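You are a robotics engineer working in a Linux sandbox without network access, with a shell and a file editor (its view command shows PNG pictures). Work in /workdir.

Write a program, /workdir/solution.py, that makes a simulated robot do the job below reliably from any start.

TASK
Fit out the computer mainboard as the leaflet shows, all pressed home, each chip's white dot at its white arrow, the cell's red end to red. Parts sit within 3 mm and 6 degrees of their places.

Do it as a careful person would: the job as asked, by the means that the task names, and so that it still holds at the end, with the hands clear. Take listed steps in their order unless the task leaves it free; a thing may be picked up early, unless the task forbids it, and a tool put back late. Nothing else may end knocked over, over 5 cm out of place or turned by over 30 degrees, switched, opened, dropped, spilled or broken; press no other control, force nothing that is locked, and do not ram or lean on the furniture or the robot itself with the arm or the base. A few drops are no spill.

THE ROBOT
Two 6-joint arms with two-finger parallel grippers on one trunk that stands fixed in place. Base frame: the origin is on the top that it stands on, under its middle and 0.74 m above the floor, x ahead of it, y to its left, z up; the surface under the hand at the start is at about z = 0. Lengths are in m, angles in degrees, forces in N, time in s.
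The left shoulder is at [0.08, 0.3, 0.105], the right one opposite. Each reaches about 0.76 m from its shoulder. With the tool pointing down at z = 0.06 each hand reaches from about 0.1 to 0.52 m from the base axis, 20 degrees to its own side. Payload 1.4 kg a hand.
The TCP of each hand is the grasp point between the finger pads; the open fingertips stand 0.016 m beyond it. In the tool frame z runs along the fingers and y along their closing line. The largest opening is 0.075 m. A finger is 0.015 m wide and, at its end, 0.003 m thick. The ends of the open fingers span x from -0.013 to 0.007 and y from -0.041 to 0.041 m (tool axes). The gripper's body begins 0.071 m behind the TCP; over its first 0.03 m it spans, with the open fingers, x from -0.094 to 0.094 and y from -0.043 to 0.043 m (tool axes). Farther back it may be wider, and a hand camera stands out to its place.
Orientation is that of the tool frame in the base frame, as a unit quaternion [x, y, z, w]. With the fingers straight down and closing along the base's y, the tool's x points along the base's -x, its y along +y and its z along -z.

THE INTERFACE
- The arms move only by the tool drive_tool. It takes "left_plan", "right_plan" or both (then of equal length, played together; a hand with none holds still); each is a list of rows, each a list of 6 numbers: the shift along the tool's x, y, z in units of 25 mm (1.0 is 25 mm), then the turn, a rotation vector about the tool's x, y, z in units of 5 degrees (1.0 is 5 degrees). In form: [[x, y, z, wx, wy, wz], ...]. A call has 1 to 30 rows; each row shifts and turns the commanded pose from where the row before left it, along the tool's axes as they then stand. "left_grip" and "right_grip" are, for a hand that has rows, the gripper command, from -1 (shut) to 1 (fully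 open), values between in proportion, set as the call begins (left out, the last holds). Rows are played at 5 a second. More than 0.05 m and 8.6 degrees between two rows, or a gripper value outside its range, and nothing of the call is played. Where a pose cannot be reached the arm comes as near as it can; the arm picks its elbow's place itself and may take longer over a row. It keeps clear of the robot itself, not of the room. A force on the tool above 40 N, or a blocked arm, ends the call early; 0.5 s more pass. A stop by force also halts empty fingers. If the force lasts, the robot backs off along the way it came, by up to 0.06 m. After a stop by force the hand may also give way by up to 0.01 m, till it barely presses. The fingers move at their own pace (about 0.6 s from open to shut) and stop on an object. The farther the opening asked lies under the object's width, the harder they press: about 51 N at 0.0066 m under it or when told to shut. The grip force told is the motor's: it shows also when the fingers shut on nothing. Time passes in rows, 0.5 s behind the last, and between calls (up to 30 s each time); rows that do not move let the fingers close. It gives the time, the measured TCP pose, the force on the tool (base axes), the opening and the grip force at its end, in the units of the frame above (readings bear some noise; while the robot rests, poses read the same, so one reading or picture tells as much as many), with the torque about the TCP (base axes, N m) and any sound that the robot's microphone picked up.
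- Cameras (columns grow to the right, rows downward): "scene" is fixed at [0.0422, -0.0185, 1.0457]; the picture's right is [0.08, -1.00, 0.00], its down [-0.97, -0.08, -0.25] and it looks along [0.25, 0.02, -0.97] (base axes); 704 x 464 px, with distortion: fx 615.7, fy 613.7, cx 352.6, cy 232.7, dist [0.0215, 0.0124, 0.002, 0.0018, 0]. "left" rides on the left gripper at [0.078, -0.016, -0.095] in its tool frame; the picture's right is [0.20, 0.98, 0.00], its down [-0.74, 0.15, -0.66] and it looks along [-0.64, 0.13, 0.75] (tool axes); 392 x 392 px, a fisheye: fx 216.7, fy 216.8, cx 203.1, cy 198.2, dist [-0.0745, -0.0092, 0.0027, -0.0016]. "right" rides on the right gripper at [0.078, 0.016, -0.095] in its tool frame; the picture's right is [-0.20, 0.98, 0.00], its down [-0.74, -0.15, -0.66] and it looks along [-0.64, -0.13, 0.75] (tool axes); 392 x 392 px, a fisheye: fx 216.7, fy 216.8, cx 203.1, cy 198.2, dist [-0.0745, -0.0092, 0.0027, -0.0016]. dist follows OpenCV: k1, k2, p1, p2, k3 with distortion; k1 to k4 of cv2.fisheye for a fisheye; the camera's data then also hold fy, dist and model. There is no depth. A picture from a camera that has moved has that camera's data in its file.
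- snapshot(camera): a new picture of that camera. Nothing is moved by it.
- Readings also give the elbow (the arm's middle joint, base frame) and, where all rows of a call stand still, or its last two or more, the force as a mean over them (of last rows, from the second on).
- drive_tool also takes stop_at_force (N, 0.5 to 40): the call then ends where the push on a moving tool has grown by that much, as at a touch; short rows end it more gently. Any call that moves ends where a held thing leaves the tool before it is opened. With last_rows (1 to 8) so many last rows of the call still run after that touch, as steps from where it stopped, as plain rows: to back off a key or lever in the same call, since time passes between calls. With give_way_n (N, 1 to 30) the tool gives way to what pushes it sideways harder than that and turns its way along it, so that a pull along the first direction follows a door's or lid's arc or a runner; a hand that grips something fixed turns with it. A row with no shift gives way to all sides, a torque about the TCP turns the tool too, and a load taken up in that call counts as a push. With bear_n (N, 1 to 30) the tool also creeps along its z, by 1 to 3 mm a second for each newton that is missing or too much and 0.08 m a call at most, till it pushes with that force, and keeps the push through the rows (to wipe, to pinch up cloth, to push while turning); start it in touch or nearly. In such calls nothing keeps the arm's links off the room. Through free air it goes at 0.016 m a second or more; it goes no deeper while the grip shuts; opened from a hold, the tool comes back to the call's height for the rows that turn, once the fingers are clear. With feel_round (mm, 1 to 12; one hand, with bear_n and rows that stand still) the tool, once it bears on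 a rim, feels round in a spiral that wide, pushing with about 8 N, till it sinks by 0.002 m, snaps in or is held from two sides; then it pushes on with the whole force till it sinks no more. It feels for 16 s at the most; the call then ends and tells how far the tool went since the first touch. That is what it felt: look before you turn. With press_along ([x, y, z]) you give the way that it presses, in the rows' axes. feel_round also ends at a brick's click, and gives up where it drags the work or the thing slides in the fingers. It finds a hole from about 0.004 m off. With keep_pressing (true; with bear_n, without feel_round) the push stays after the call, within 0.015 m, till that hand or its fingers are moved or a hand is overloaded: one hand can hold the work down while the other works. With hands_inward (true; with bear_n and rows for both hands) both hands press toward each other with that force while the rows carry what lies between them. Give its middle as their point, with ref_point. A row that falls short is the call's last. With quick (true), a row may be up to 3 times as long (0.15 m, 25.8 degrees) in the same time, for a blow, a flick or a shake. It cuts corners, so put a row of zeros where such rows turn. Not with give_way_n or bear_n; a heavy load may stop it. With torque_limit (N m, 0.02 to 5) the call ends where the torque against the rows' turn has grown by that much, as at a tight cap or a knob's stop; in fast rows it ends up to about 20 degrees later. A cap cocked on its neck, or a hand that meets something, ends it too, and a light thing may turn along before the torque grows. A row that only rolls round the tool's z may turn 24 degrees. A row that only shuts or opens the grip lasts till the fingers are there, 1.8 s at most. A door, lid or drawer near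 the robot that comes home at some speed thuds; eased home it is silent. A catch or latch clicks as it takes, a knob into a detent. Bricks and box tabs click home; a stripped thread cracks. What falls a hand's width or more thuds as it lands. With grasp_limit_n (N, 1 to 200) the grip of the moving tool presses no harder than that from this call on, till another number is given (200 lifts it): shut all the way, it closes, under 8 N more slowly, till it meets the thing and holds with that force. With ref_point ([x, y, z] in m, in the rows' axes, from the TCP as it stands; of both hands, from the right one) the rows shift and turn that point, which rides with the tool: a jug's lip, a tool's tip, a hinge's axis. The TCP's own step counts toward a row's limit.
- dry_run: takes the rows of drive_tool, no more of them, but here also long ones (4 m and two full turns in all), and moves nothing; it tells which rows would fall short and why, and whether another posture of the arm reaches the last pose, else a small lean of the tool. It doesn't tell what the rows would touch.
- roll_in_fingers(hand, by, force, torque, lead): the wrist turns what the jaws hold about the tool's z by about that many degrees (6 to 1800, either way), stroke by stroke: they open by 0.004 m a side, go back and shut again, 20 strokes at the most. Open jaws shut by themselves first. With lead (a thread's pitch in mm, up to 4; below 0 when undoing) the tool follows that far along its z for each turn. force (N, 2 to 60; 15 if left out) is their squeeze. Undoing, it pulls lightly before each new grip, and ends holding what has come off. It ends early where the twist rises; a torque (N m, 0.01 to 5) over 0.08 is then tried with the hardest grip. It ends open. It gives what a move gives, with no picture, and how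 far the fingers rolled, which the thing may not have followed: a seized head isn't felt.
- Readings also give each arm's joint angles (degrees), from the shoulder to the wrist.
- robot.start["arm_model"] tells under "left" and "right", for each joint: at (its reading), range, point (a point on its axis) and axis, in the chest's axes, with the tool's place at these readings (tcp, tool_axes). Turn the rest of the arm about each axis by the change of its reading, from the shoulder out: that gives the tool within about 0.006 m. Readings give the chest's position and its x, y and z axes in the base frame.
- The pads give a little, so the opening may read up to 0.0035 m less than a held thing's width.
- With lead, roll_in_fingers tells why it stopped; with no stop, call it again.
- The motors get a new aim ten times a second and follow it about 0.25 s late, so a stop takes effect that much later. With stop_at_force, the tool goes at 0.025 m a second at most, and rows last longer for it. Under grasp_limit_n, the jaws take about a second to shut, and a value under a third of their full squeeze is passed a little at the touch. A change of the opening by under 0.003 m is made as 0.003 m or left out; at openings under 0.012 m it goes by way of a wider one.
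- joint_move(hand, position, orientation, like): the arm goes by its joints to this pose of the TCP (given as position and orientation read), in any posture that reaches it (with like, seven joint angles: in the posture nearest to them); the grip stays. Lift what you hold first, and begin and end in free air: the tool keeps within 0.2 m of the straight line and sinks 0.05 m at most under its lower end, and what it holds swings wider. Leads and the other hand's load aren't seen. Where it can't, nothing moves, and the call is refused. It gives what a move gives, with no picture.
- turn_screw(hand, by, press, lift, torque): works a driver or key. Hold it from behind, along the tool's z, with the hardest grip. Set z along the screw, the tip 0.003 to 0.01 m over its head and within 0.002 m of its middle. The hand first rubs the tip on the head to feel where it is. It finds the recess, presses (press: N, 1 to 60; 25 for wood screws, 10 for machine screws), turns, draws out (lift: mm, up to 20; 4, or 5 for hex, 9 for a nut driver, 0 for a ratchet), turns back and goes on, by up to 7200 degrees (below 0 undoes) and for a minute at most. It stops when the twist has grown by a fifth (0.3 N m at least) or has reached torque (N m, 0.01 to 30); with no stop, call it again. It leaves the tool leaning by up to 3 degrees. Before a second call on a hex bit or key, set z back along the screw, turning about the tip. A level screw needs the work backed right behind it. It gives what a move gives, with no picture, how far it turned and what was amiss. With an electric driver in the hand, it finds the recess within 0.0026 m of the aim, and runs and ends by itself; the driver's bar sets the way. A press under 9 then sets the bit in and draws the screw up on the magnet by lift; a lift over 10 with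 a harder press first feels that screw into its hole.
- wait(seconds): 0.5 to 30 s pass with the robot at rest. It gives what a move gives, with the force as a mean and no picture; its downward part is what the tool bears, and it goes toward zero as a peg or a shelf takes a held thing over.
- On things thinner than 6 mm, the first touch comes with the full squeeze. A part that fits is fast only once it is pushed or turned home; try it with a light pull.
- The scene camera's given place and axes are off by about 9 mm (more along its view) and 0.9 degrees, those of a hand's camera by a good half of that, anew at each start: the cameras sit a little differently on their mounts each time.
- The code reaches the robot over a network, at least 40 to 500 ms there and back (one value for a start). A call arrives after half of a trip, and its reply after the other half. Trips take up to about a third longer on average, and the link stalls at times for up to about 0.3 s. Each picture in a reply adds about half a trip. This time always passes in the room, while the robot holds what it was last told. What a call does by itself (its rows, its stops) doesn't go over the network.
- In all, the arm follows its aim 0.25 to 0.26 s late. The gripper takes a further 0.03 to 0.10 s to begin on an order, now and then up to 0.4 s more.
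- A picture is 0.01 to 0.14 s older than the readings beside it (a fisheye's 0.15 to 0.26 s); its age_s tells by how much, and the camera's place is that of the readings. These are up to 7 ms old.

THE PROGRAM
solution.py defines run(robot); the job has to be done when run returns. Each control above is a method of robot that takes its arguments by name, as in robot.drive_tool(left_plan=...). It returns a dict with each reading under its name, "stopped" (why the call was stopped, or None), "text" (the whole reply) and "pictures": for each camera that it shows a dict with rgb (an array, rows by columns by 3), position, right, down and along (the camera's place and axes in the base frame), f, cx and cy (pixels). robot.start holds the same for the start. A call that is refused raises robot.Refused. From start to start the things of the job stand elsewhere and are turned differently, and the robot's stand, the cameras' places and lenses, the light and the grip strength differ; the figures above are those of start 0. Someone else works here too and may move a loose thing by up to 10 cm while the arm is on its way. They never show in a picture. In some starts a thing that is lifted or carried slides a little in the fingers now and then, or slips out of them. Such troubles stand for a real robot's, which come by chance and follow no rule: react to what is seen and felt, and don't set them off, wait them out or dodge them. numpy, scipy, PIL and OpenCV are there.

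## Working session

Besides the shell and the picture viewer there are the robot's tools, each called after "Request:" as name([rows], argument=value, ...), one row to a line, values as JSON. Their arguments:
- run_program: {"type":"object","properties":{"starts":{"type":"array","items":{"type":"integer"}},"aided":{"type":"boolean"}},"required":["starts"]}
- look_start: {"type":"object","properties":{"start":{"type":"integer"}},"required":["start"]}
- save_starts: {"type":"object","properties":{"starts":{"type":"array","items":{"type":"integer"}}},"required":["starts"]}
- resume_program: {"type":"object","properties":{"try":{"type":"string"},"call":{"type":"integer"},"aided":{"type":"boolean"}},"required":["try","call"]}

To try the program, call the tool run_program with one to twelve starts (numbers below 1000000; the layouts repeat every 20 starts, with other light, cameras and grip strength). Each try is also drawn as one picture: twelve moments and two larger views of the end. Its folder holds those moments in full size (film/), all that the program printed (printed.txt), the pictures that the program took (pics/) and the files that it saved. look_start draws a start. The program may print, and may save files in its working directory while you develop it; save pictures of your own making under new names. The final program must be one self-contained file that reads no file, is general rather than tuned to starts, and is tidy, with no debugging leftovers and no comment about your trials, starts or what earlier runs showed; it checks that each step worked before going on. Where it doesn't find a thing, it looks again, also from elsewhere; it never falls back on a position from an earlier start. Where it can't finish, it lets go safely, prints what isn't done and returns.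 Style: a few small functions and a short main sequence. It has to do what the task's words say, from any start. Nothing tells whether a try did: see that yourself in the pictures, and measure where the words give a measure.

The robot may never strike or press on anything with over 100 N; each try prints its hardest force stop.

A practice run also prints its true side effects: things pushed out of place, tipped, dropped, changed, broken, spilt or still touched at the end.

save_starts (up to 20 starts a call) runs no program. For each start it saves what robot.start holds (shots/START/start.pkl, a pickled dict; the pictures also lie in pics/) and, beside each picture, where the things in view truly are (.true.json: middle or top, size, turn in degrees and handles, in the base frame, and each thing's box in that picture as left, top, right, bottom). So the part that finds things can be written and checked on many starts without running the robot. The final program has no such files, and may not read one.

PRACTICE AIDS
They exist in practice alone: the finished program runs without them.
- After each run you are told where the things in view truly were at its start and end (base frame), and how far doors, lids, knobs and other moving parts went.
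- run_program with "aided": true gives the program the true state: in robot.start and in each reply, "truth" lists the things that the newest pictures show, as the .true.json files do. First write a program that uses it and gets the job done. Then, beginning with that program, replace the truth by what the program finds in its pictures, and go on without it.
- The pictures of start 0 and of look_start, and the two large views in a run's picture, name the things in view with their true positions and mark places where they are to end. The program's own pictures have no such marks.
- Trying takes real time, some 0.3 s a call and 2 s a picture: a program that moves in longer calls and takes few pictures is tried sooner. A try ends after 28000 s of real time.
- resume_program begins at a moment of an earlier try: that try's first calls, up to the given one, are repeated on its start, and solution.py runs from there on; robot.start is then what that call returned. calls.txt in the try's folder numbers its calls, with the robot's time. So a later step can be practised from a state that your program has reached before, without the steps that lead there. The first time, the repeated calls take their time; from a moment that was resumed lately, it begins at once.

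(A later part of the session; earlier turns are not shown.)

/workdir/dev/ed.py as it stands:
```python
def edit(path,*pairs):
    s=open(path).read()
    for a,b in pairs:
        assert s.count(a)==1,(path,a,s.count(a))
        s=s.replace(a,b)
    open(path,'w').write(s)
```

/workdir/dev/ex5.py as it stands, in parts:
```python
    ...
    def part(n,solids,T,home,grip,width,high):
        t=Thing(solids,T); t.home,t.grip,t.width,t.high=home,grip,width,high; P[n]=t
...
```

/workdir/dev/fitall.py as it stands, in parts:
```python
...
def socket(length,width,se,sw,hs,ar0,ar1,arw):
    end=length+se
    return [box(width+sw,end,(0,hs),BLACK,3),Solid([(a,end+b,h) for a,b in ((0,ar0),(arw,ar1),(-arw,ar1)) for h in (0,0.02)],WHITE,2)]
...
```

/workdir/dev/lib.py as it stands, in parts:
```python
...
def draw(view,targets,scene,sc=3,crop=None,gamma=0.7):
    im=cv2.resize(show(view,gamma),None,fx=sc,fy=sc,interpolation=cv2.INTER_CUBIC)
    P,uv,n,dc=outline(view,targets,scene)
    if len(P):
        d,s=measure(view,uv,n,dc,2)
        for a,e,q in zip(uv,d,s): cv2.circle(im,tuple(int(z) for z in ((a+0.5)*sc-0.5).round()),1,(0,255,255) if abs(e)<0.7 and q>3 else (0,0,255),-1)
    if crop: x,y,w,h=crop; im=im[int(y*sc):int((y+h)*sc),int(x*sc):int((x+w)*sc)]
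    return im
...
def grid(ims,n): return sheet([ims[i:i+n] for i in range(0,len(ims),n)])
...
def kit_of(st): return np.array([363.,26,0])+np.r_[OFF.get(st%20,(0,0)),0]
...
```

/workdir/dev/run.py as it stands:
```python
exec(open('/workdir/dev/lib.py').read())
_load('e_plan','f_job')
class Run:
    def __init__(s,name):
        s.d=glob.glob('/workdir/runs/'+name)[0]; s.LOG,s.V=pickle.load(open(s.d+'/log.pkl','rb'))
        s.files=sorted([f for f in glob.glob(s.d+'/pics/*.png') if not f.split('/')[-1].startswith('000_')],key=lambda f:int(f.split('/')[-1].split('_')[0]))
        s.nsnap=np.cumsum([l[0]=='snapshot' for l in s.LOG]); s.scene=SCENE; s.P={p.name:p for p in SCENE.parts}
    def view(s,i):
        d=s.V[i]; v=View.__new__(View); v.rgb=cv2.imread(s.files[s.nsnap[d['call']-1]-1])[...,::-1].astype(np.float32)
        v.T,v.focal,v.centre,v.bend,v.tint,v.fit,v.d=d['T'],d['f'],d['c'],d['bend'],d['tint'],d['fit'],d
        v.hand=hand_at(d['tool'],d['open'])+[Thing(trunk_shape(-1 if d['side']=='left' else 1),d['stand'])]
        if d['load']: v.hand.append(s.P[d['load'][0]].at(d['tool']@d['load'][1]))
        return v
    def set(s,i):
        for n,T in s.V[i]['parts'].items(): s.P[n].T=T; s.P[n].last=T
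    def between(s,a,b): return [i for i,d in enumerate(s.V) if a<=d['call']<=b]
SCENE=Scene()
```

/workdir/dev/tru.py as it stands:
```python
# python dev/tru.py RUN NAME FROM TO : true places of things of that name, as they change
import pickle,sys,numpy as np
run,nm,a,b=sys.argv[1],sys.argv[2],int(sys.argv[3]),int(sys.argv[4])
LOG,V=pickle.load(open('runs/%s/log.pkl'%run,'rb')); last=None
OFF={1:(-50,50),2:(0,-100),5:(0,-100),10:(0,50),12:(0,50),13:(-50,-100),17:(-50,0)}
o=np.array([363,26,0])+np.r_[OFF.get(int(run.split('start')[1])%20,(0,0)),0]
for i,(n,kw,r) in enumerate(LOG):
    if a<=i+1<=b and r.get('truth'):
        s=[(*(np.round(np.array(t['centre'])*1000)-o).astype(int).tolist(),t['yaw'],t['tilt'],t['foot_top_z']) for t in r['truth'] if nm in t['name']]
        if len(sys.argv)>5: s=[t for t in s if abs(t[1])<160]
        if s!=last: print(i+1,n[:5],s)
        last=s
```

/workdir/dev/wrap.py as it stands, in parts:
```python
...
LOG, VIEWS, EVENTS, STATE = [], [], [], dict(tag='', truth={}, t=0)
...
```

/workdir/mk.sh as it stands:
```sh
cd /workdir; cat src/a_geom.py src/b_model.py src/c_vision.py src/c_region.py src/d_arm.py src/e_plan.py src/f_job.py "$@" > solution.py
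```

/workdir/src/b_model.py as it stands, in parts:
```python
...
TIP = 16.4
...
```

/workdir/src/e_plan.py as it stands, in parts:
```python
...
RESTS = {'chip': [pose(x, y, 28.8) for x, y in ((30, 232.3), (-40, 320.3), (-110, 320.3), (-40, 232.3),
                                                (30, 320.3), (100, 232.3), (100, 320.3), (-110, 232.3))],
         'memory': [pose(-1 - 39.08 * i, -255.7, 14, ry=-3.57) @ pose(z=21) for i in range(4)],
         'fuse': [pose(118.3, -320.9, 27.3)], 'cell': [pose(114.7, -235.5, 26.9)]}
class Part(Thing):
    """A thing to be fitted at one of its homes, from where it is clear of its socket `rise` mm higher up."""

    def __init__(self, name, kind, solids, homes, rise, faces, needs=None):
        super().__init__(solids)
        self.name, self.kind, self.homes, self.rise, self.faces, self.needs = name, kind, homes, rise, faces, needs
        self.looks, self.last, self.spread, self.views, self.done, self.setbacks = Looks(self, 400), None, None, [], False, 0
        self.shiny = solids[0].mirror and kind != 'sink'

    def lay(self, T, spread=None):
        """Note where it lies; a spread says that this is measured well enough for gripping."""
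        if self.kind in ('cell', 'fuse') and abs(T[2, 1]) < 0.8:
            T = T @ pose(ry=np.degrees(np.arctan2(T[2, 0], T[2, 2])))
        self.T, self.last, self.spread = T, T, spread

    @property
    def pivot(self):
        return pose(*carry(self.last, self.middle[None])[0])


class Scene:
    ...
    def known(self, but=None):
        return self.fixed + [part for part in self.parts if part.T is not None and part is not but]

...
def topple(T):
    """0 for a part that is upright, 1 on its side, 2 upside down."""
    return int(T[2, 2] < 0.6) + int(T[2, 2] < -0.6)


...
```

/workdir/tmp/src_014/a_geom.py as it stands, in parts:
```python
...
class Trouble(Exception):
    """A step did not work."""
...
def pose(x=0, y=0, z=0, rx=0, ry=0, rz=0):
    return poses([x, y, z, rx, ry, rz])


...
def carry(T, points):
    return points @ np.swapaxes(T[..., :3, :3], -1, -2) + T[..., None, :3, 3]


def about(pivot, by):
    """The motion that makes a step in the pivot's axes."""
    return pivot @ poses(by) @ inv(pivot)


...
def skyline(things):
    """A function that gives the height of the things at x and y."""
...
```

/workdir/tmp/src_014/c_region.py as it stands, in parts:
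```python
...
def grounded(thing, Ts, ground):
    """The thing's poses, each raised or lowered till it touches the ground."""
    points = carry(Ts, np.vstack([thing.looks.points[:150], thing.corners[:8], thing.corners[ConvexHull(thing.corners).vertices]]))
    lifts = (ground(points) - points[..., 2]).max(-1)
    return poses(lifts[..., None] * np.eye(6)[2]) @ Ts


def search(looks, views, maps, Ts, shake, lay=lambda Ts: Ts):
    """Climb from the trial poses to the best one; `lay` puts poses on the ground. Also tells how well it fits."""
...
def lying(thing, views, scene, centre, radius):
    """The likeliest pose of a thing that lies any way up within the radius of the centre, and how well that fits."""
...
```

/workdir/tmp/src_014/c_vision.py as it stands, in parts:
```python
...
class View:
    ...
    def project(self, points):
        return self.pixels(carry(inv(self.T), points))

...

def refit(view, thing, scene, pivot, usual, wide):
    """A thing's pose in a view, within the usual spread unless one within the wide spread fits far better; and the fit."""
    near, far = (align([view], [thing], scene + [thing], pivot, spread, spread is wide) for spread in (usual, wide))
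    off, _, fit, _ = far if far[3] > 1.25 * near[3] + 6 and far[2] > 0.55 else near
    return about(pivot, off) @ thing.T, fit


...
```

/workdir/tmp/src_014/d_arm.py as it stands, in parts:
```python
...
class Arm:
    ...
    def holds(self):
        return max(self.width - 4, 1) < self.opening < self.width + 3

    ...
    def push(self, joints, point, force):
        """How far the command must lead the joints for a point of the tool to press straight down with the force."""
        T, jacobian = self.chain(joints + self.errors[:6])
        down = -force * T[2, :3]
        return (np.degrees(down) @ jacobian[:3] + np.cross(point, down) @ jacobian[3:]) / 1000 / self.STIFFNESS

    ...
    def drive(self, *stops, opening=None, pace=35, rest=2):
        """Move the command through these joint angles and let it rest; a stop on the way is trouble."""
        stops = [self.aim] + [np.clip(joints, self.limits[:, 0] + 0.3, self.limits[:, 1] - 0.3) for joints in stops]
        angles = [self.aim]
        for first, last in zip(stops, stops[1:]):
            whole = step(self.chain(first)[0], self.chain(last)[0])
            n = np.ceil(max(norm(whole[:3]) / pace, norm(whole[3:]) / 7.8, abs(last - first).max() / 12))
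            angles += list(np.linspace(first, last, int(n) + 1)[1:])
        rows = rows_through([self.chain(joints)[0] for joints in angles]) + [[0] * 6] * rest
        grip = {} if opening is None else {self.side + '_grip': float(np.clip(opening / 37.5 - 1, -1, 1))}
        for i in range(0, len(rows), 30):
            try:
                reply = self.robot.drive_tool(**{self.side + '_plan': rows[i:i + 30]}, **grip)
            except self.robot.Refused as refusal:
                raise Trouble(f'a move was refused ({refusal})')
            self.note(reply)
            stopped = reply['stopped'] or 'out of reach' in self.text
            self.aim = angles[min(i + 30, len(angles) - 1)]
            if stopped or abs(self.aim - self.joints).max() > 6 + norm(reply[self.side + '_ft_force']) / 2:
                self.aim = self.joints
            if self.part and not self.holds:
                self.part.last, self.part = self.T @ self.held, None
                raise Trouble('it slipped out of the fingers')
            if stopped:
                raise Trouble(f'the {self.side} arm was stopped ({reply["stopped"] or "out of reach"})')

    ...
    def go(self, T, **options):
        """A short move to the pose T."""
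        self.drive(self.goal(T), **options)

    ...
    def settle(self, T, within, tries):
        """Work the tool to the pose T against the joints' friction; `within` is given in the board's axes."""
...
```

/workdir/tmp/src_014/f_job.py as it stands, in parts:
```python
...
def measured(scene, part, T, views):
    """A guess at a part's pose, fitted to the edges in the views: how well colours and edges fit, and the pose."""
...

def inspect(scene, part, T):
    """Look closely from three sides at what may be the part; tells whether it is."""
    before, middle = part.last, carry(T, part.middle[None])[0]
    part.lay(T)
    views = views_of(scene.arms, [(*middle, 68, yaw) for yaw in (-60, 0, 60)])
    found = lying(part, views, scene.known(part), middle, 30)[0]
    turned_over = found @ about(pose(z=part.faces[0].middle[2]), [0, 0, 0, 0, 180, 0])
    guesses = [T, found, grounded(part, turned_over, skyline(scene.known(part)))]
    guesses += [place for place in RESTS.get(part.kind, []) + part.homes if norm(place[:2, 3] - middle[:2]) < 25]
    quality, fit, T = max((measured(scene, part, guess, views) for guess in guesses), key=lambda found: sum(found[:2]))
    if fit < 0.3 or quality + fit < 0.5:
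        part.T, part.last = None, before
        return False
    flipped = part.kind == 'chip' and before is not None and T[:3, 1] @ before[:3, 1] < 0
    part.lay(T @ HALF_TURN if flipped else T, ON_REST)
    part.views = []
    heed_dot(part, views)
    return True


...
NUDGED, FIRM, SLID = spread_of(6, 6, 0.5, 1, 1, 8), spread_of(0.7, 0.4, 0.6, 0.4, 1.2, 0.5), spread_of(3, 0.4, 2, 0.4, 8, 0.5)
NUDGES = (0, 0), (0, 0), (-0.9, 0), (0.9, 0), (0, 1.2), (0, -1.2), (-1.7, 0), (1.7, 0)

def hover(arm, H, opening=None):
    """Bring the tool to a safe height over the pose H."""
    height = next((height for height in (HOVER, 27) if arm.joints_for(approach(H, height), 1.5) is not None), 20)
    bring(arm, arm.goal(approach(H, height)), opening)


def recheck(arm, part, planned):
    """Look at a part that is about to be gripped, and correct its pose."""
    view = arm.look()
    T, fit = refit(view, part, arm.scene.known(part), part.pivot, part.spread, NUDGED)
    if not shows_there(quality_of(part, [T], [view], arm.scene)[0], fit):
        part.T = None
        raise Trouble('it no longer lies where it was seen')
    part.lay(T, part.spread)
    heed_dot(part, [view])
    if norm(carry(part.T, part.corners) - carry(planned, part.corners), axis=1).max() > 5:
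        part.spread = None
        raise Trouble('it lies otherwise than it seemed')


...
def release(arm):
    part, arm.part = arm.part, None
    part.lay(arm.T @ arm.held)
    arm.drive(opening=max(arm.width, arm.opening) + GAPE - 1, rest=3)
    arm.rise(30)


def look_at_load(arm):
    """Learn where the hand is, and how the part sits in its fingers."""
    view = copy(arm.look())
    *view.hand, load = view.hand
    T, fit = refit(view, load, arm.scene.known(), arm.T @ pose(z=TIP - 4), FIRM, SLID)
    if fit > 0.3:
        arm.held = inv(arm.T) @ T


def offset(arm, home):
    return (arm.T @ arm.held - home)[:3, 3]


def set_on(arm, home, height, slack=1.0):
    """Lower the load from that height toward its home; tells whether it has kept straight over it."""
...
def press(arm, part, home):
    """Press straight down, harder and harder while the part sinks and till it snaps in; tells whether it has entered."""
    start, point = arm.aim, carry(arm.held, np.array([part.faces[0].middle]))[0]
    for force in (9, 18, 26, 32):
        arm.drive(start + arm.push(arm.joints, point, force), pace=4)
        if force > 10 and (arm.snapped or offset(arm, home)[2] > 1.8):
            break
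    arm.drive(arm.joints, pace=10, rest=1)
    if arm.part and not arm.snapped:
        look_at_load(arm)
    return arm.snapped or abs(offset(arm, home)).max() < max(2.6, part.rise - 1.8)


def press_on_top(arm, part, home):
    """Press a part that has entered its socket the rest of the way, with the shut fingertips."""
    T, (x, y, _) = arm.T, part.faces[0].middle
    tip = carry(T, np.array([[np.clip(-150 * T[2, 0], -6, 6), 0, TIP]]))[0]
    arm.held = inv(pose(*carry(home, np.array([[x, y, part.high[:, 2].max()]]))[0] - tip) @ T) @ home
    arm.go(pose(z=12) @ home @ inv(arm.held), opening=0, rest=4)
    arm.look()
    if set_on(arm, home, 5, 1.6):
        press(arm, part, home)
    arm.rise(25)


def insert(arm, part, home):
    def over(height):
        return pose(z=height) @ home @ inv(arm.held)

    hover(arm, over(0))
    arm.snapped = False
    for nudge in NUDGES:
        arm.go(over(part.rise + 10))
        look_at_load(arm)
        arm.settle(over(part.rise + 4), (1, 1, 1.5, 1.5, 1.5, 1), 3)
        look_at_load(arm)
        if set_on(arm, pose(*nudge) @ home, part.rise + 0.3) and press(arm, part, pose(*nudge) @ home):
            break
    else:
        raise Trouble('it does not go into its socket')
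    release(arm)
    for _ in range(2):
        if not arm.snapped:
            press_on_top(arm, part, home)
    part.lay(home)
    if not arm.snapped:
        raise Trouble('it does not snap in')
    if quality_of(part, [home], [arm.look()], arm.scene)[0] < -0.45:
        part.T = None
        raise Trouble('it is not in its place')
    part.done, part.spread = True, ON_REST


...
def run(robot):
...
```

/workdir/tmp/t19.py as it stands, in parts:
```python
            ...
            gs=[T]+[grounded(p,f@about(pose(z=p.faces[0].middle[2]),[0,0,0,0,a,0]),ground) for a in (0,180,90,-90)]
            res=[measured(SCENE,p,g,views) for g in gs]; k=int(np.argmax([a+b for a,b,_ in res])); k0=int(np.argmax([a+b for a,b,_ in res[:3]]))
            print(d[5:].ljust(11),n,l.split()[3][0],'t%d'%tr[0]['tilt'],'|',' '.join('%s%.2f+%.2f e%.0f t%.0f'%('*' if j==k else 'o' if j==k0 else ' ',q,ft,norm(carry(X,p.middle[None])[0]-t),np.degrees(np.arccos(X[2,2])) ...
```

```bash
cd /workdir && cat > tmp/t20.py <<'E'
exec(open('/workdir/dev/run.py').read())
ims=[]; name='heat sink'
for a in sys.argv[1:]:
    r,n=a.split(':'); R=Run(r); n=int(n); ii=R.between(n-12,n)[-3:]; p=R.P[name]; R.set(ii[-1]); views=[R.view(i) for i in ii]; T=p.T
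    mid=carry(T,p.middle[None])[0]; f=lying(p,views,SCENE.known(p),mid,30)[0]
    q,ft,X=measured(SCENE,p,f,views); p.lay(X); print(q,ft,[v.fit for v in views])
    for v in views:
        c=v.project(mid[None])[0]; x,y=int(np.clip(c[0]-60,0,272)),int(np.clip(c[1]-50,0,292))
        ims.append(draw(v,[p],SCENE.known(),sc=4,crop=(x,y,120,100)))
cv2.imwrite('tmp/a.png',grid(ims,3))
E
python tmp/t20.py 014_start27:617 013_start19:685 014_start32:653
```

```text
0.3892743705261134 0.1498217468805704 [np.float64(0.6655172413793103), np.float64(0.6617312072892938), np.float64(0.5342281879194631)]
0.39136333358950176 0.3717948717948718 [np.float64(0.7967980295566502), np.float64(0.5984962406015037), np.float64(0.6019021739130435)]
0.5768725225252181 0.6512820512820513 [np.float64(0.7896551724137931), np.float64(0.7355769230769231), np.float64(0.4740740740740741)]
```

View /workdir/tmp/a.png

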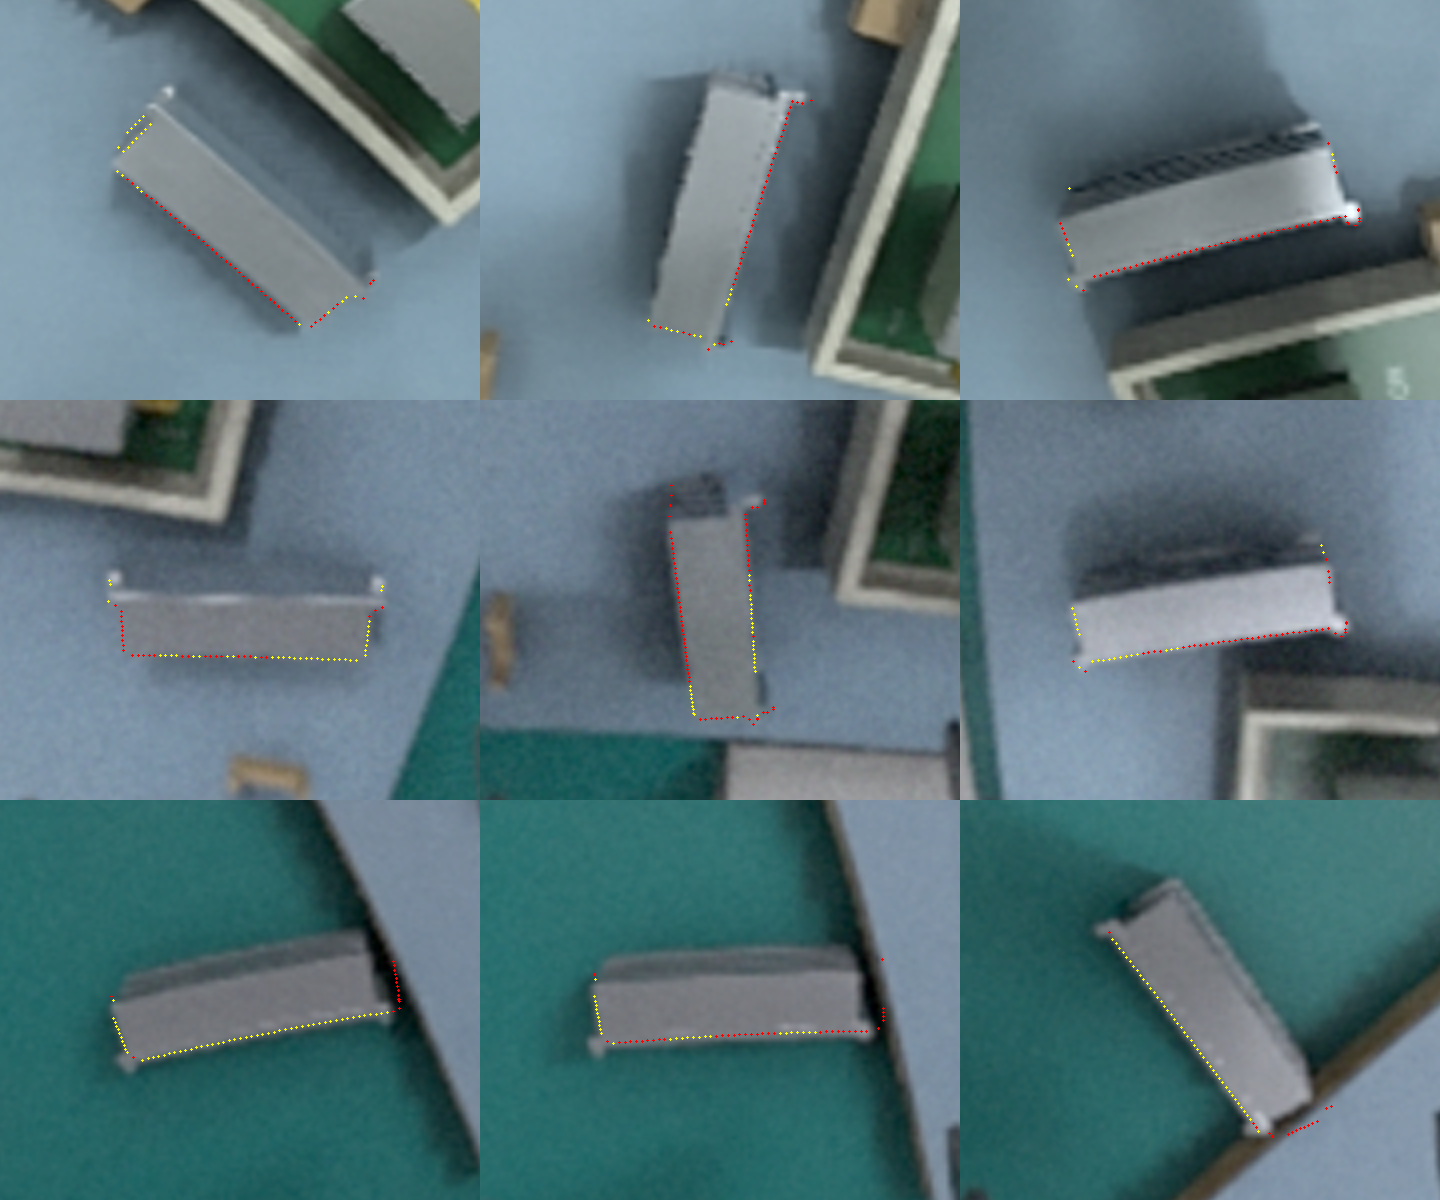

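```bash
cd /workdir && cat > tmp/t21.py <<'E'
exec(open('/workdir/dev/run.py').read())
import re
KEY={'chip':('chip','crystal'),'memory':('memory',),'fuse':('fuse',),'cell':('cell',),'can':('modulator',),'sink':('heat sink',)}
for d in sorted(sum([glob.glob('runs/'+a+'*') for a in sys.argv[1:]],[])):
    R=Run(d[5:]); name=''; o=kit_of(int(d.split('start')[1])); ms=[]
    for l in open(d+'/trace.txt'):
        m=re.search(r'===== (.*)',l)
        if m: name=m.group(1)
        if 'measured' in l: ms.append(l)
        if ' inspect ' in l:
            n=int(l.split()[0][1:]); p=R.P[name]
            if not ms: continue
            c=[]
            for x in ms:
                a=re.search(r'q (\S+) (\S+)/(\d+) \((\S+) (\S+) (\S+)',x); q,f,k,*pos=map(float,a.groups()); c.append((q,f*min(k/60,1),np.array(pos)))
            q,f,pos=max(c,key=lambda a:a[0]+a[1]); ms=[]
            tr=[np.array(t['centre'])*1000-o for k in range(max(n-8,0),n) for t in R.LOG[k][2].get('truth') or [] if any(k in t['name'] for k in KEY[p.kind])]
            e=min([norm(t-pos) for t in tr],default=999)
            if e>8 or 'False' in l: print(d[5:],n,name,l.split()[3],'q %.2f f %.2f e %.0f'%(q,f,e),pos)
E
python tmp/t21.py 013 014; grep -c "inspect False" runs/01[0-2]*/trace.txt | grep -v ":0"
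```

```text
013_start17 608 modulator False q 0.18 f 0.26 e 4 [  59.7 -181.9   35.2]
013_start17 616 modulator False q 0.17 f 0.26 e 3 [  60.3 -182.2   34.2]
013_start17 624 modulator False q 0.16 f 0.22 e 4 [  59.8 -182.2   34.6]
013_start17 632 modulator False q 0.00 f 0.00 e 335 [ 180.9 -492.1   11.6]
013_start17 647 modulator False q -0.88 f 0.00 e 220 [-133.6 -282.3   38.4]
013_start17 656 modulator False q -0.70 f 0.10 e 312 [-42.  113.3  61.1]
013_start17 660 modulator False q 0.00 f 0.00 e 300 [-199.3 -329.    16.3]
013_start17 677 modulator False q 0.46 f 0.00 e 294 [-202.6 -308.8   13.6]
013_start17 707 modulator False q 0.63 f 0.01 e 612 [-236.7  354.1   15.6]
013_start17 710 modulator False q 0.00 f 0.00 e 718 [-268.7  458.2   17. ]
013_start17 723 modulator False q 0.56 f 0.01 e 731 [-252.4  480.1   18.2]
013_start17 756 modulator False q 0.13 f 0.31 e 4 [  60.3 -183.3   33.7]
013_start17 770 modulator False q 0.00 f 0.00 e 306 [-202.6 -334.8   24.6]
013_start17 780 modulator False q 0.16 f 0.27 e 3 [  60.3 -182.1   34.2]
013_start17 794 modulator False q 0.45 f 0.16 e 291 [-203.7 -300.9   15.6]
013_start17 804 modulator False q -0.89 f 0.00 e 137 [  39.9 -314.6   43.8]
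013_start17 869 modulator False q 0.00 f 0.00 e 729 [-281.9  462.8   19.1]
013_start17 880 modulator False q 0.60 f 0.10 e 717 [-241.4  469.9   17.7]
013_start17 896 modulator False q -0.82 f 0.10 e 202 [29.4 14.8 74.7]
013_start17 912 modulator False q -0.65 f 0.00 e 297 [-41.7  97.3  58.3]
013_start19 621 heat sink False q 0.35 f 0.00 e 28 [ 121.  -393.4   25.4]
runs/012_start0/trace.txt:5
runs/012_start1/trace.txt:15
runs/012_start12/trace.txt:8
runs/012_start2/trace.txt:31
runs/012_start3/trace.txt:16
runs/012_start5/trace.txt:25
runs/012_start7/trace.txt:9Traceback (most recent call last):
  File "/workdir/tmp/t21.py", line 15, in <module>
    a=re.search(r'q (\S+) (\S+)/(\d+) \((\S+) (\S+) (\S+)',x); q,f,k,*pos=map(float,a.groups()); c.append((q,f*min(k/60,1),np.array(pos)))
                                                                                    ^^^^^^^^
AttributeError: 'NoneType' object has no attribute 'groups'
```

```bash
cd /workdir && sed -n 1,45p src/a_geom.py && python - <<'E'
exec(open('dev/ed.py').read())
edit('src/d_arm.py',("raise Trouble(f'the {self.side} arm was stopped","raise Stopped(f'the {self.side} arm was stopped"),
 ("< self.opening < self.width + 3","< self.opening < self.width + 6"))
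edit('src/c_vision.py',("def refit(view, thing, scene, pivot, usual, wide):","def refit(view, thing, scene, pivot, usual, wide, sure):"),
 ("and far[2] > 0.55 else near","and far[2] > sure else near"))
edit('src/e_plan.py',("        self.shiny = solids[0].mirror and kind != 'sink'\n",
"""
    @property
    def shiny(self):
        return self.solids[0].mirror and (self.kind != 'sink' or topple(self.T) > 0)
"""))
edit('src/f_job.py',
('''    found = lying(part, views, scene.known(part), middle, 30)[0]
    turned_over = found @ about(pose(z=part.faces[0].middle[2]), [0, 0, 0, 0, 180, 0])
    guesses = [T, found, grounded(part, turned_over, skyline(scene.known(part)))]
    guesses += [place for place in RESTS.get(part.kind, []) + part.homes if norm(place[:2, 3] - middle[:2]) < 25]
    quality, fit, T = max((measured(scene, part, guess, views) for guess in guesses), key=lambda found: sum(found[:2]))
    if fit < 0.3 or quality + fit < 0.5:
        part.T, part.last = None, before
        return False
''','''    found = lying(part, views, scene.known(part), middle, 30)[0]
    rolled = found @ about(pose(z=part.faces[0].middle[2]), np.outer((90, 180, 270), np.eye(6)[4]))
    guesses = [T, found, *grounded(part, rolled, skyline(scene.known(part)))]
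    guesses += [place for place in RESTS.get(part.kind, []) + part.homes if norm(place[:2, 3] - middle[:2]) < 25]
    best = likeliest(scene, part, guesses, views, before)[2]
    quality, fit, T = likeliest(scene, part, [best @ pose(y=y) for y in (0, -4.5, 4.5)], views, before)
    expected = before is not None and norm(T[:3, 3] - before[:3, 3]) < 25
    if fit < (0.1 if expected else 0.3) or quality + fit < 0.5:
        part.T, part.last = None, before
        return False
'''),
('''def inspect(scene, part, T):''','''def likeliest(scene, part, guesses, views, before):
    """The best of the guesses as measured; in doubt, the part lies the same way up as it did."""
    def worth(quality, fit, T):
        return quality + 2 * fit + (0 if before is None or not part.setbacks else 0.1 * T[2, :3] @ before[2, :3])

    return max((measured(scene, part, guess, views) for guess in guesses), key=lambda found: worth(*found))


def inspect(scene, part, T):'''),
("part.pivot, part.spread, NUDGED)","part.pivot, part.spread, NUDGED, 0.55)"),
("FIRM, SLID)\n","FIRM, SLID, 0.72)\n"),
("NUDGES = (0, 0), (0, 0), (-0.9, 0), (0.9, 0), (0, 1.2), (0, -1.2), (-1.7, 0), (1.7, 0)",
 "# where to try for a socket: along the finger pads, and across them\nNUDGES = (0, 0), (0, 0), (1.2, 0), (-1.2, 0), (0, 0.9), (0, -0.9), (2.5, 0), (-2.5, 0), (0, 1.7), (0, -1.7)"),
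('''    for force in (9, 18, 26, 32):
        arm.drive(start + arm.push(arm.joints, point, force), pace=4)
        if force > 10 and (arm.snapped or offset(arm, home)[2] > 1.8):
            break
''','''    with suppress(Stopped):
        for force in (9, 18, 26, 32):
            arm.drive(start + arm.push(arm.joints, point, force), pace=4)
            if arm.snapped and not arm.part or force > 10 and (arm.snapped or offset(arm, home)[2] > 1.8):
                break
'''),
('''    T, (x, y, _) = arm.T, part.faces[0].middle
    tip = carry(T, np.array([[np.clip(-150 * T[2, 0], -6, 6), 0, TIP]]))[0]
''','''    T, (x, y, _), corner = arm.T, part.faces[0].middle, 0 if part.kind == 'cell' else 6
    tip = carry(T, np.array([[np.clip(-150 * T[2, 0], -corner, corner), 0, TIP]]))[0]
'''),
('''def insert(arm, part, home):
    def over(height):
        return pose(z=height) @ home @ inv(arm.held)

    hover(arm, over(0))
    arm.snapped = False
    for nudge in NUDGES:
        arm.go(over(part.rise + 10))
        look_at_load(arm)
        arm.settle(over(part.rise + 4), (1, 1, 1.5, 1.5, 1.5, 1), 3)
        look_at_load(arm)
        if set_on(arm, pose(*nudge) @ home, part.rise + 0.3) and press(arm, part, pose(*nudge) @ home):
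            break
    else:
        raise Trouble('it does not go into its socket')
    release(arm)
''','''def enter(arm, part, home):
    """Work the held part into its socket. A tall one that doesn't snap in is more likely askew than just stiff."""
    def over(height):
        return pose(z=height) @ home @ inv(arm.held)

    hover(arm, over(0))
    arm.snapped, (x, y), patience = False, arm.T[:2, 1], 6 if part.kind in ('memory', 'can', 'sink') else 0
    for tries, (along, across) in enumerate(NUDGES):
        arm.go(over(part.rise + 10))
        look_at_load(arm)
        arm.settle(over(part.rise + 4), (1, 1, 1.5, 1.5, 1.5, 1), 3)
        look_at_load(arm)
        aim = pose(along * y + across * x, across * y - along * x) @ home
        if set_on(arm, aim, part.rise + 0.3) and press(arm, part, aim) and (arm.snapped or tries >= patience):
            return
    raise Trouble('it does not go into its socket')


def insert(arm, part, home):
    enter(arm, part, home)
    release(arm)
'''))
E
grep -n "class Trouble" -A8 src/a_geom.py; grep -n "def about" -A4 src/a_geom.py
```

```text
"""Fits out the mainboard: finds board and parts with the hand cameras, sets each part in and presses it home.

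Lengths are in mm and angles in degrees. Poses are 4 x 4 matrices in the board's frame: origin on the table
under the board's middle, x to the back, y to the left, z up.
"""
from collections import namedtuple
from copy import copy
from functools import lru_cache
from itertools import product

import cv2
import numpy as np
from numpy.linalg import inv, norm
from scipy.optimize import linear_sum_assignment
from scipy.spatial import ConvexHull
from scipy.spatial.transform import Rotation

METAL = (153, 159, 166)  # bare metal has this colour facing up; facing sideways it mirrors what is around


class Trouble(Exception):
    """A step did not work."""


class DeadEnd(Trouble):
    """Trying the step again at once would not help."""


# ---------------------------------------------------------------- poses and shapes

def poses(steps):
    """Poses from rows of shift and rotation vector."""
    steps = np.asarray(steps, float)
    T = np.zeros(steps.shape[:-1] + (4, 4))
    T[..., :3, :3] = Rotation.from_rotvec(np.radians(steps[..., 3:]).reshape(-1, 3)).as_matrix().reshape(T[..., :3, :3].shape)
    T[..., :3, 3], T[..., 3, 3] = steps[..., :3], 1
    return T


def pose(x=0, y=0, z=0, rx=0, ry=0, rz=0):
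    return poses([x, y, z, rx, ry, rz])


def step(A, B):
    """Shift and rotation vector that lead from pose A to pose B, in A's axes."""
21:class Trouble(Exception):
22-    """A step did not work."""
23-
24-
25-class DeadEnd(Trouble):
26-    """Trying the step again at once would not help."""
27-
28-
29-# ---------------------------------------------------------------- poses and shapes
54:def about(pivot, by):
55-    """The motion that makes a step in the pivot's axes."""
56-    return pivot @ poses(by) @ inv(pivot)
57-
58-
```

```bash
cd /workdir && python - <<'E'
exec(open('dev/ed.py').read())
edit('src/a_geom.py',("from copy import copy\n","from contextlib import suppress\nfrom copy import copy\n"),
('''class DeadEnd(Trouble):''','''class Stopped(Trouble):
    """The robot ended a move early."""


class DeadEnd(Trouble):'''))
edit('src/f_job.py',('''def likeliest(scene, part, guesses, views, before):
    """The best of the guesses as measured; in doubt, the part lies the same way up as it did."""
    def worth(quality, fit, T):
        return quality + 2 * fit + (0 if before is None or not part.setbacks else 0.1 * T[2, :3] @ before[2, :3])
''','''def likeliest(scene, part, guesses, views):
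    """The best of the guesses as measured; in doubt, the upright one."""
    def worth(quality, fit, T):
        return quality + 2 * fit + 0.08 * T[2, 2]
'''),("guesses, views, before)[2]","guesses, views)[2]"),("-4.5, 4.5)], views, before)","-4.5, 4.5)], views)"))
E
cat > tmp/t22.py <<'E'
# replay all inspections with the present code
exec(open('/workdir/dev/run.py').read())
import re
KEY={'chip':('chip','crystal'),'memory':('memory',),'fuse':('fuse',),'cell':('cell',),'can':('modulator',),'sink':('heat sink',)}
for d in sorted(sum([glob.glob('runs/'+a+'*') for a in sys.argv[1:]],[])):
    R=Run(d[5:]); name=''; o=kit_of(int(d.split('start')[1])); old=''
    for l in open(d+'/trace.txt'):
        m=re.search(r'===== (.*)',l)
        if m: name=m.group(1)
        if ' inspect ' in l:
            n=int(l.split()[0][1:]); ii=R.between(n-12,n)[-3:]; p=R.P[name]
            tr=[t for k in range(n-4,n+1) for t in R.LOG[k][2].get('truth') or [] if any(k in t['name'] for k in KEY[p.kind])]
            if not tr or not ii: continue
            R.set(ii[-1]); views=[R.view(i) for i in ii]; T=p.T
            if T is None: continue
            mid=carry(T,p.middle[None])[0]; t=min(tr,key=lambda t:norm(np.array(t['centre'])*1000-o-mid)); c=np.array(t['centre'])*1000-o
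            if norm(mid-c)>40: continue
            views_of=lambda *a: views; SCENE.arms=[]; t0=time.process_time()
            ok=inspect(SCENE,p,T); X=p.T
            e=norm(carry(X,p.middle[None])[0]-c) if ok else 99; tl=np.degrees(np.arccos(X[2,2])) if ok else -1
            if e>1.8 or (abs(tl-t['tilt'])>8 and p.kind not in('cell','fuse')) or 'False' in l:
                print(d[5:].ljust(11),n,name,'was',l.split()[3],'now',ok,'err %.1f tilt %.0f true %d cpu %.1f'%(e,tl,t['tilt'],time.process_time()-t0),flush=True)
E
(python tmp/t22.py 012 013 > tmp/o1.txt 2>&1 &  python tmp/t22.py 014 > tmp/o2.txt 2>&1; wait); cat tmp/o1.txt tmp/o2.txt | cut -c1-150
```

```text
012_start0  94 video chip was True now True err 1.5 tilt 168 true 180 cpu 1.5
012_start1  849 heat sink was False now True err 2.7 tilt 84 true 68 cpu 2.2
012_start1  857 heat sink was False now True err 1.9 tilt 82 true 68 cpu 2.3
012_start1  1061 memory module 2 was False now True err 0.8 tilt 9 true 9 cpu 2.2
012_start12 391 memory module 2 was False now True err 1.9 tilt 9 true 9 cpu 2.0
012_start12 552 cell was True now True err 1.9 tilt 2 true 12 cpu 1.9
012_start12 985 memory module 2 was False now True err 2.4 tilt 8 true 9 cpu 1.9
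012_start2  129 clock crystal was False now True err 0.6 tilt 0 true 0 cpu 1.6
012_start2  137 clock crystal was True now True err 11.4 tilt 121 true 0 cpu 1.7
012_start2  149 clock crystal was False now False err 99.0 tilt -1 true 0 cpu 1.6
012_start2  157 clock crystal was False now True err 8.6 tilt 6 true 0 cpu 1.6
012_start2  188 clock crystal was False now False err 99.0 tilt -1 true 0 cpu 1.6
012_start2  206 clock crystal was False now False err 99.0 tilt -1 true 0 cpu 1.5
012_start2  414 right port chip was False now True err 1.0 tilt 1 true 0 cpu 1.7
012_start2  881 clock crystal was False now True err 1.4 tilt 3 true 0 cpu 1.6
012_start2  927 clock crystal was False now False err 99.0 tilt -1 true 0 cpu 1.5
012_start2  939 clock crystal was True now False err 99.0 tilt -1 true 0 cpu 1.6
012_start2  962 clock crystal was False now False err 99.0 tilt -1 true 0 cpu 1.5
012_start2  970 clock crystal was True now False err 99.0 tilt -1 true 0 cpu 1.6
012_start3  388 memory module 2 was False now True err 0.9 tilt 7 true 9 cpu 1.9
012_start3  458 memory module 3 was False now False err 99.0 tilt -1 true 9 cpu 1.9
012_start3  466 memory module 3 was False now True err 1.2 tilt 8 true 9 cpu 1.9
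012_start3  474 memory module 3 was False now True err 0.9 tilt 10 true 9 cpu 1.9
012_start3  857 memory module 2 was False now True err 0.9 tilt 8 true 9 cpu 1.8
012_start3  917 memory module 3 was False now False err 99.0 tilt -1 true 9 cpu 1.8
012_start3  925 memory module 3 was False now True err 0.8 tilt 7 true 9 cpu 1.8
012_start5  263 clock crystal was True now True err 1.8 tilt 9 true 26 cpu 1.6
012_start5  295 clock crystal was True now True err 2.4 tilt 178 true 180 cpu 1.5
012_start5  586 memory module 3 was False now False err 99.0 tilt -1 true 9 cpu 1.9
012_start5  685 memory module 4 was False now False err 99.0 tilt -1 true 9 cpu 1.7
012_start5  899 heat sink was True now True err 5.2 tilt 95 true 90 cpu 1.5
012_start5  991 memory module 1 was False now True err 2.6 tilt 10 true 9 cpu 1.8
012_start5  1025 memory module 1 was False now False err 99.0 tilt -1 true 9 cpu 1.7
012_start5  1066 memory module 2 was False now True err 1.0 tilt 10 true 9 cpu 1.8
012_start5  1075 memory module 2 was False now True err 2.5 tilt 10 true 9 cpu 1.8
012_start5  1099 memory module 2 was False now True err 1.3 tilt 10 true 9 cpu 1.9
012_start7  400 system chip was False now True err 0.4 tilt 16 true 16 cpu 1.9
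012_start7  408 system chip was False now True err 0.7 tilt 15 true 16 cpu 1.9
012_start7  418 system chip was False now False err 99.0 tilt -1 true 0 cpu 1.7
012_start7  448 system chip was False now False err 99.0 tilt -1 true 0 cpu 1.6
012_start7  626 letters chip was True now True err 1.9 tilt 169 true 180 cpu 1.7
012_start7  647 letters chip was True now True err 4.3 tilt 97 true 180 cpu 1.7
013_start15 579 heat sink was True now True err 2.0 tilt 1 true 0 cpu 1.5
013_start17 608 modulator was False now True err 1.4 tilt 96 true 90 cpu 2.0
013_start17 616 modulator was False now True err 0.6 tilt 96 true 90 cpu 2.0
013_start17 624 modulator was False now True err 1.1 tilt 98 true 90 cpu 1.9
013_start17 756 modulator was False now True err 0.9 tilt 93 true 90 cpu 2.0
013_start17 780 modulator was False now True err 0.8 tilt 98 true 90 cpu 2.0
013_start19 629 heat sink was True now True err 5.3 tilt 94 true 90 cpu 1.5
014_start22 1015 fuse was True now True err 2.2 tilt 0 true 11 cpu 2.0
014_start22 1071 modulator was True now True err 2.0 tilt 13 true 13 cpu 2.0
014_start25 620 heat sink was True now True err 1.9 tilt 94 true 90 cpu 1.6
014_start27 617 heat sink was False now True err 1.8 tilt 90 true 90 cpu 1.9
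014_start27 625 heat sink was False now True err 1.8 tilt 95 true 90 cpu 1.9
014_start32 653 heat sink was True now True err 2.9 tilt 168 true 90 cpu 1.6
014_start32 672 heat sink was True now True err 3.0 tilt 169 true 90 cpu 1.6
```

```bash
cd /workdir && sed -i 's/a+b for a,b,_ in res\]))/a+2*b+.08*X[2,2] for a,b,X in res]))/' tmp/t19.py && (python tmp/t19.py "heat sink" 012 013 > tmp/o1.txt &  python tmp/t19.py "heat sink" 014 > tmp/o2.txt; wait); cat tmp/o1.txt tmp/o2.txt | grep -v " t[0-9] |\| t1[0-9] |"
```

```text
012_start1  849 F t68 |  -0.63+0.10 e21 t126 *0.09+0.55 e3 t86  -0.10+0.31 e3 t89  -0.06+0.54 e4 t177  -0.66+0.36 e3 t3
012_start1  857 F t68 | *0.12+0.60 e2 t84  0.11+0.52 e6 t153  -0.78+0.29 e4 t26  0.04+0.44 e5 t113  -0.18+0.43 e1 t64
012_start5  899 T t90 | *0.52+0.57 e6 t95  0.47+0.58 e2 t93  0.31+0.43 e4 t89  0.31+0.29 e4 t176  -0.91+0.19 e2 t6
013_start19 629 T t90 |  0.47+0.80 e5 t90 *0.58+0.83 e5 t93  0.24+0.90 e1 t90  0.22+0.39 e7 t177  -0.75+0.18 e5 t3
013_start19 656 T t90 |  0.16+0.58 e5 t91 *0.46+0.59 e2 t90  0.17+0.56 e5 t93  0.11+0.49 e4 t178  -0.83+0.26 e6 t5
013_start19 685 T t90 |  0.24+0.43 e1 t89 *0.33+0.44 e1 t91  0.10+0.23 e5 t85  0.11+0.22 e3 t178  -0.83+0.15 e5 t2
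013_start8  573 T t90 | *0.55+0.88 e1 t90  0.51+0.82 e2 t87  0.41+0.43 e5 t94  -0.72+0.27 e1 t3  0.37+0.52 e5 t171
013_start8  605 T t90 |  0.36+0.67 e1 t89 *0.48+0.69 e1 t92  0.12+0.55 e4 t91  0.12+0.14 e4 t178  -0.80+0.19 e5 t2
014_start25 620 T t90 |  0.41+0.52 e2 t90 *0.48+0.49 e2 t95  0.35+0.42 e4 t87  0.24+0.30 e3 t173  -0.85+0.20 e2 t7
014_start25 651 T t90 | *0.55+0.49 e2 t95  0.56+0.37 e2 t105  0.13+0.29 e2 t69  0.19+0.69 e2 t155  -0.86+0.23 e3 t21
014_start25 673 T t90 |  0.48+0.56 e0 t91 *0.70+0.75 e1 t97  0.36+0.50 e3 t84  0.30+0.34 e5 t171  -0.81+0.20 e8 t6
014_start25 698 T t90 | *0.40+0.38 e0 t91  0.41+0.33 e0 t89  0.08+0.33 e4 t90  0.03+0.23 e3 t179  -0.82+0.17 e5 t0
014_start27 587 T t90 |  0.51+0.51 e7 t104 *0.68+0.80 e1 t90  0.36+0.45 e5 t93  0.24+0.47 e6 t178  -0.85+0.20 e1 t2
014_start27 617 F t90 |  0.37+0.49 e2 t90 *0.37+0.51 e2 t90  0.23+0.27 e3 t90  -0.09+0.34 e6 t179  -0.70+0.18 e3 t2
014_start27 625 F t90 | *0.47+0.45 e2 t96  0.38+0.49 e1 t89  0.25+0.32 e4 t92  -0.11+0.38 e6 t179  -0.75+0.19 e4 t1
014_start27 784 T t90 | o0.48+0.53 e2 t99 *0.43+0.55 e1 t90  0.21+0.34 e3 t90  -0.07+0.33 e6 t179  -0.76+0.21 e3 t2
014_start32 653 T t90 |  0.52+0.59 e2 t172 *0.60+0.62 e3 t169  -0.80+0.21 e5 t10  0.21+0.39 e2 t80  0.66+0.45 e7 t99
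014_start32 672 T t90 | *0.58+0.69 e3 t170 o0.61+0.67 e2 t171  -0.77+0.14 e9 t6  0.28+0.42 e1 t86  0.64+0.33 e9 t99
014_start32 705 T t98 |  -0.54+0.10 e20 t111 *0.47+0.63 e1 t98  0.42+0.49 e3 t79  0.20+0.13 e1 t151  -0.77+0.16 e1 t28
014_start32 739 T t90 |  0.42+0.41 e1 t90 *0.43+0.42 e1 t90  0.21+0.27 e4 t89  0.14+0.30 e3 t179  -0.75+0.16 e4 t2
```

```bash
cd /workdir && python - <<'E'
exec(open('dev/ed.py').read())
edit('src/e_plan.py',("""
    @property
    def shiny(self):
        return self.solids[0].mirror and (self.kind != 'sink' or topple(self.T) > 0)
""","        self.shiny = solids[0].mirror and kind != 'sink'\n"))
E
(python tmp/t22.py 012_start5 013 > tmp/o1.txt 2>&1 &  python tmp/t22.py 014 > tmp/o2.txt 2>&1; wait); cat tmp/o1.txt tmp/o2.txt | cut -c1-150; sh dev/tr.sh 014_start22 340 420 | grep -v "look\|measured" | cut -c1-130 | grep -v "press \[" | head -50;  python dev/tru.py 014_start22 port 330 380 | cut -c1-120
```

```text
012_start5  263 clock crystal was True now True err 1.8 tilt 9 true 26 cpu 1.7
012_start5  295 clock crystal was True now True err 2.4 tilt 178 true 180 cpu 1.5
012_start5  586 memory module 3 was False now False err 99.0 tilt -1 true 9 cpu 2.1
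012_start5  685 memory module 4 was False now False err 99.0 tilt -1 true 9 cpu 1.8
012_start5  991 memory module 1 was False now True err 2.6 tilt 10 true 9 cpu 1.9
012_start5  1025 memory module 1 was False now False err 99.0 tilt -1 true 9 cpu 1.9
012_start5  1066 memory module 2 was False now True err 1.0 tilt 10 true 9 cpu 1.9
012_start5  1075 memory module 2 was False now True err 2.5 tilt 10 true 9 cpu 1.9
012_start5  1099 memory module 2 was False now True err 1.3 tilt 10 true 9 cpu 1.9
013_start15 579 heat sink was True now True err 2.0 tilt 1 true 0 cpu 1.7
013_start17 608 modulator was False now True err 1.4 tilt 96 true 90 cpu 2.2
013_start17 616 modulator was False now True err 0.6 tilt 96 true 90 cpu 2.2
013_start17 624 modulator was False now True err 1.1 tilt 98 true 90 cpu 2.2
013_start17 756 modulator was False now True err 0.9 tilt 93 true 90 cpu 2.1
013_start17 780 modulator was False now True err 0.8 tilt 98 true 90 cpu 2.1
013_start19 629 heat sink was True now True err 4.6 tilt 89 true 90 cpu 1.5
014_start22 1015 fuse was True now True err 2.2 tilt 0 true 11 cpu 2.0
014_start22 1071 modulator was True now True err 2.0 tilt 13 true 13 cpu 2.1
014_start27 617 heat sink was False now True err 1.0 tilt 90 true 90 cpu 1.9
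014_start27 625 heat sink was False now True err 1.5 tilt 87 true 90 cpu 1.9
014_start32 653 heat sink was True now True err 1.5 tilt 80 true 90 cpu 1.7
[340] in hand [-0.02 0.06 -0.02 -0.02 -0.01 0.03] ['0.94/47', '0.92/46'] o 50.8
[342] settle n=2 [0.34 -0.31 0.5 0.09 0.36 -0.06]
[343] set_on True n=3 [-0.14 -0.21 1.81 -0.14 0.01 0.17]
[349] in hand [-0.05 0. -0.04 0.01 -0.13 -0.02] ['0.71/35', '0.72/36'] o 50.8
[351] TROUBLE top press
[355] settle n=2 [0.45 -0.46 -0.58 0. 0.27 0.03]
[356] set_on True n=3 [0.51 -0.17 3.41 0. 0.15 -0.04]
[362] TROUBLE top press
[366] settle n=2 [-0. -0.2 -0.7 -0.01 0.06 -0.21]
[367] set_on True n=3 [0.27 0.04 3.68 0.1 -0.05 -0.21]
[374] TROUBLE it does not snap in
[374] ===== right port chip
[380] lying right port chip (-49.5 29.7 40.2 yaw -0 tilt 106) q -0.05
[380] inspect True 0.78/61 (-49.2 29.7 36.8 yaw 1 tilt 2)
[380] PLAN right port chip right from (-49.2 29.5 40.8 yaw 1 tilt 2) to (-48.0 30.0 37.0 yaw -0 tilt 0) w 16 slant 2/0 yaw 90 tip 
[382] recheck [-0.15 -0.97 -0.01 -0. 0. 0.02] ['1.00/27', '1.00/27'] q [-0.09]
[384] recheck [0. -0.28 -0. -0. 0. -0.01] ['1.00/27', '1.00/27'] q [-0.14]
[385] settle n=1 [0.65 0.19 0.67 0.2 -0.18 -0.2]
[387] settle n=2 [-0.03 -0.02 0.36 0.36 -0.18 -0.08]
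[389] picked o 14.7
[392] in hand [-0.03 -0.01 -0.01 -0. 0.01 0.01] ['0.94/17', '1.00/18'] o 14.7
[394] settle n=2 [0.24 -0.17 -1.08 -0.13 -0. 0.14]
[395] in hand [0.04 0.01 0.04 -0. 0.1 -0.] ['0.83/19', '0.17/4'] o 14.7
[400] settle n=5 [0.15 0.43 -0.11 -0.21 -0.22 0.09]
[402] settle n=1 [-0.19 0.51 -0.95 0.36 0.03 0.16]
[403] set_on True n=8 [-0.37 0.55 3.25 0.36 0.03 -0.01]
[405] TEXT heard: snap
[409] quality right port chip [-0.08]
[409] ===== left port chip
[409] PLAN left port chip left from (100.0 320.3 28.8 yaw 180 tilt 0) to (-48.0 108.0 37.0 yaw -0 tilt 0) w 16 slant 0/0 yaw -90 t
[412] recheck [0.17 0.13 0. 0. -0. 179.87] ['0.43/15', '0.43/15'] q [0.5]
[412] picked o 44.7
[413] TROUBLE it lies otherwise than it seemed
[413] ===== left port chip
[419] lying left port chip (99.8 320.5 24.9 yaw -2 tilt 2) q 0.57
[419] inspect True 0.96/104 (100.2 320.8 24.8 yaw -0 tilt 0)
[419] PLAN left port chip left from (100.2 320.8 28.8 yaw -0 tilt 0) to (-48.0 108.0 37.0 yaw -0 tilt 0) w 16 slant 0/0 yaw -90 ti
330 drive [(100, 320, 24, -90.0, 0, [0.02, 0.028]), (-110, 232, 24, 90.0, 0, [0.02, 0.028])]
331 drive [(100, 320, 24, -90.0, 0, [0.02, 0.028]), (-110, 233, 27, 90.0, 0, [0.022, 0.031])]
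332 drive [(100, 320, 24, -90.0, 0, [0.02, 0.028]), (-108, 238, 71, 90.0, 6, [0.064, 0.077])]
333 drive [(100, 320, 24, -90.0, 0, [0.02, 0.028]), (-48, 29, 67, -90.0, 0, [0.063, 0.071])]
335 drive [(100, 320, 24, -90.0, 0, [0.02, 0.028]), (-48, 30, 50, -90.0, 0, [0.046, 0.055])]
337 drive [(100, 320, 24, -90.0, 0, [0.02, 0.028]), (-49, 29, 43, -90.0, 0, [0.039, 0.047])]
338 drive [(100, 320, 24, -90.0, 0, [0.02, 0.028]), (-48, 30, 42, -90.0, 0, [0.038, 0.046])]
341 drive [(100, 320, 24, -90.0, 0, [0.02, 0.028]), (-49, 30, 41, -90.0, 0, [0.037, 0.045])]
342 drive [(100, 320, 24, -90.0, 0, [0.02, 0.028]), (-50, 30, 40, -90.0, 0, [0.036, 0.044])]
343 drive [(100, 320, 24, -90.0, 0, [0.02, 0.028]), (-50, 30, 37, -90.0, 0, [0.033, 0.041])]
350 drive [(100, 320, 24, -90.0, 0, [0.02, 0.028]), (-50, 29, 37, -90.0, 0, [0.033, 0.041])]
```

```bash
cd /workdir && sh mk.sh dev/wrap.py && python -c "import solution" && timeout 570 python dev/fake.py 2>&1 | tail -5
```

```text
Traceback (most recent call last):
  File "/workdir/dev/fake.py", line 3, in <module>
    st=int(sys.argv[1]); TROUBLE=sys.argv[2:]; sys.argv=sys.argv[:1]
           ~~~~~~~~^^^
IndexError: list index out of range
```

```bash
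cd /workdir && timeout 570 python dev/fake.py 2 2>&1 | tail -5 | cut -c1-200
```

```text
FAKE collision 715 right [ 21.53 -11.88  12.85] -7.651513980736728
heat sink: it does not go into its socket [723]
All parts are fitted.
calls 752 looks 175 time 919 cpu 176 dry 40
FAKE not home: []
```

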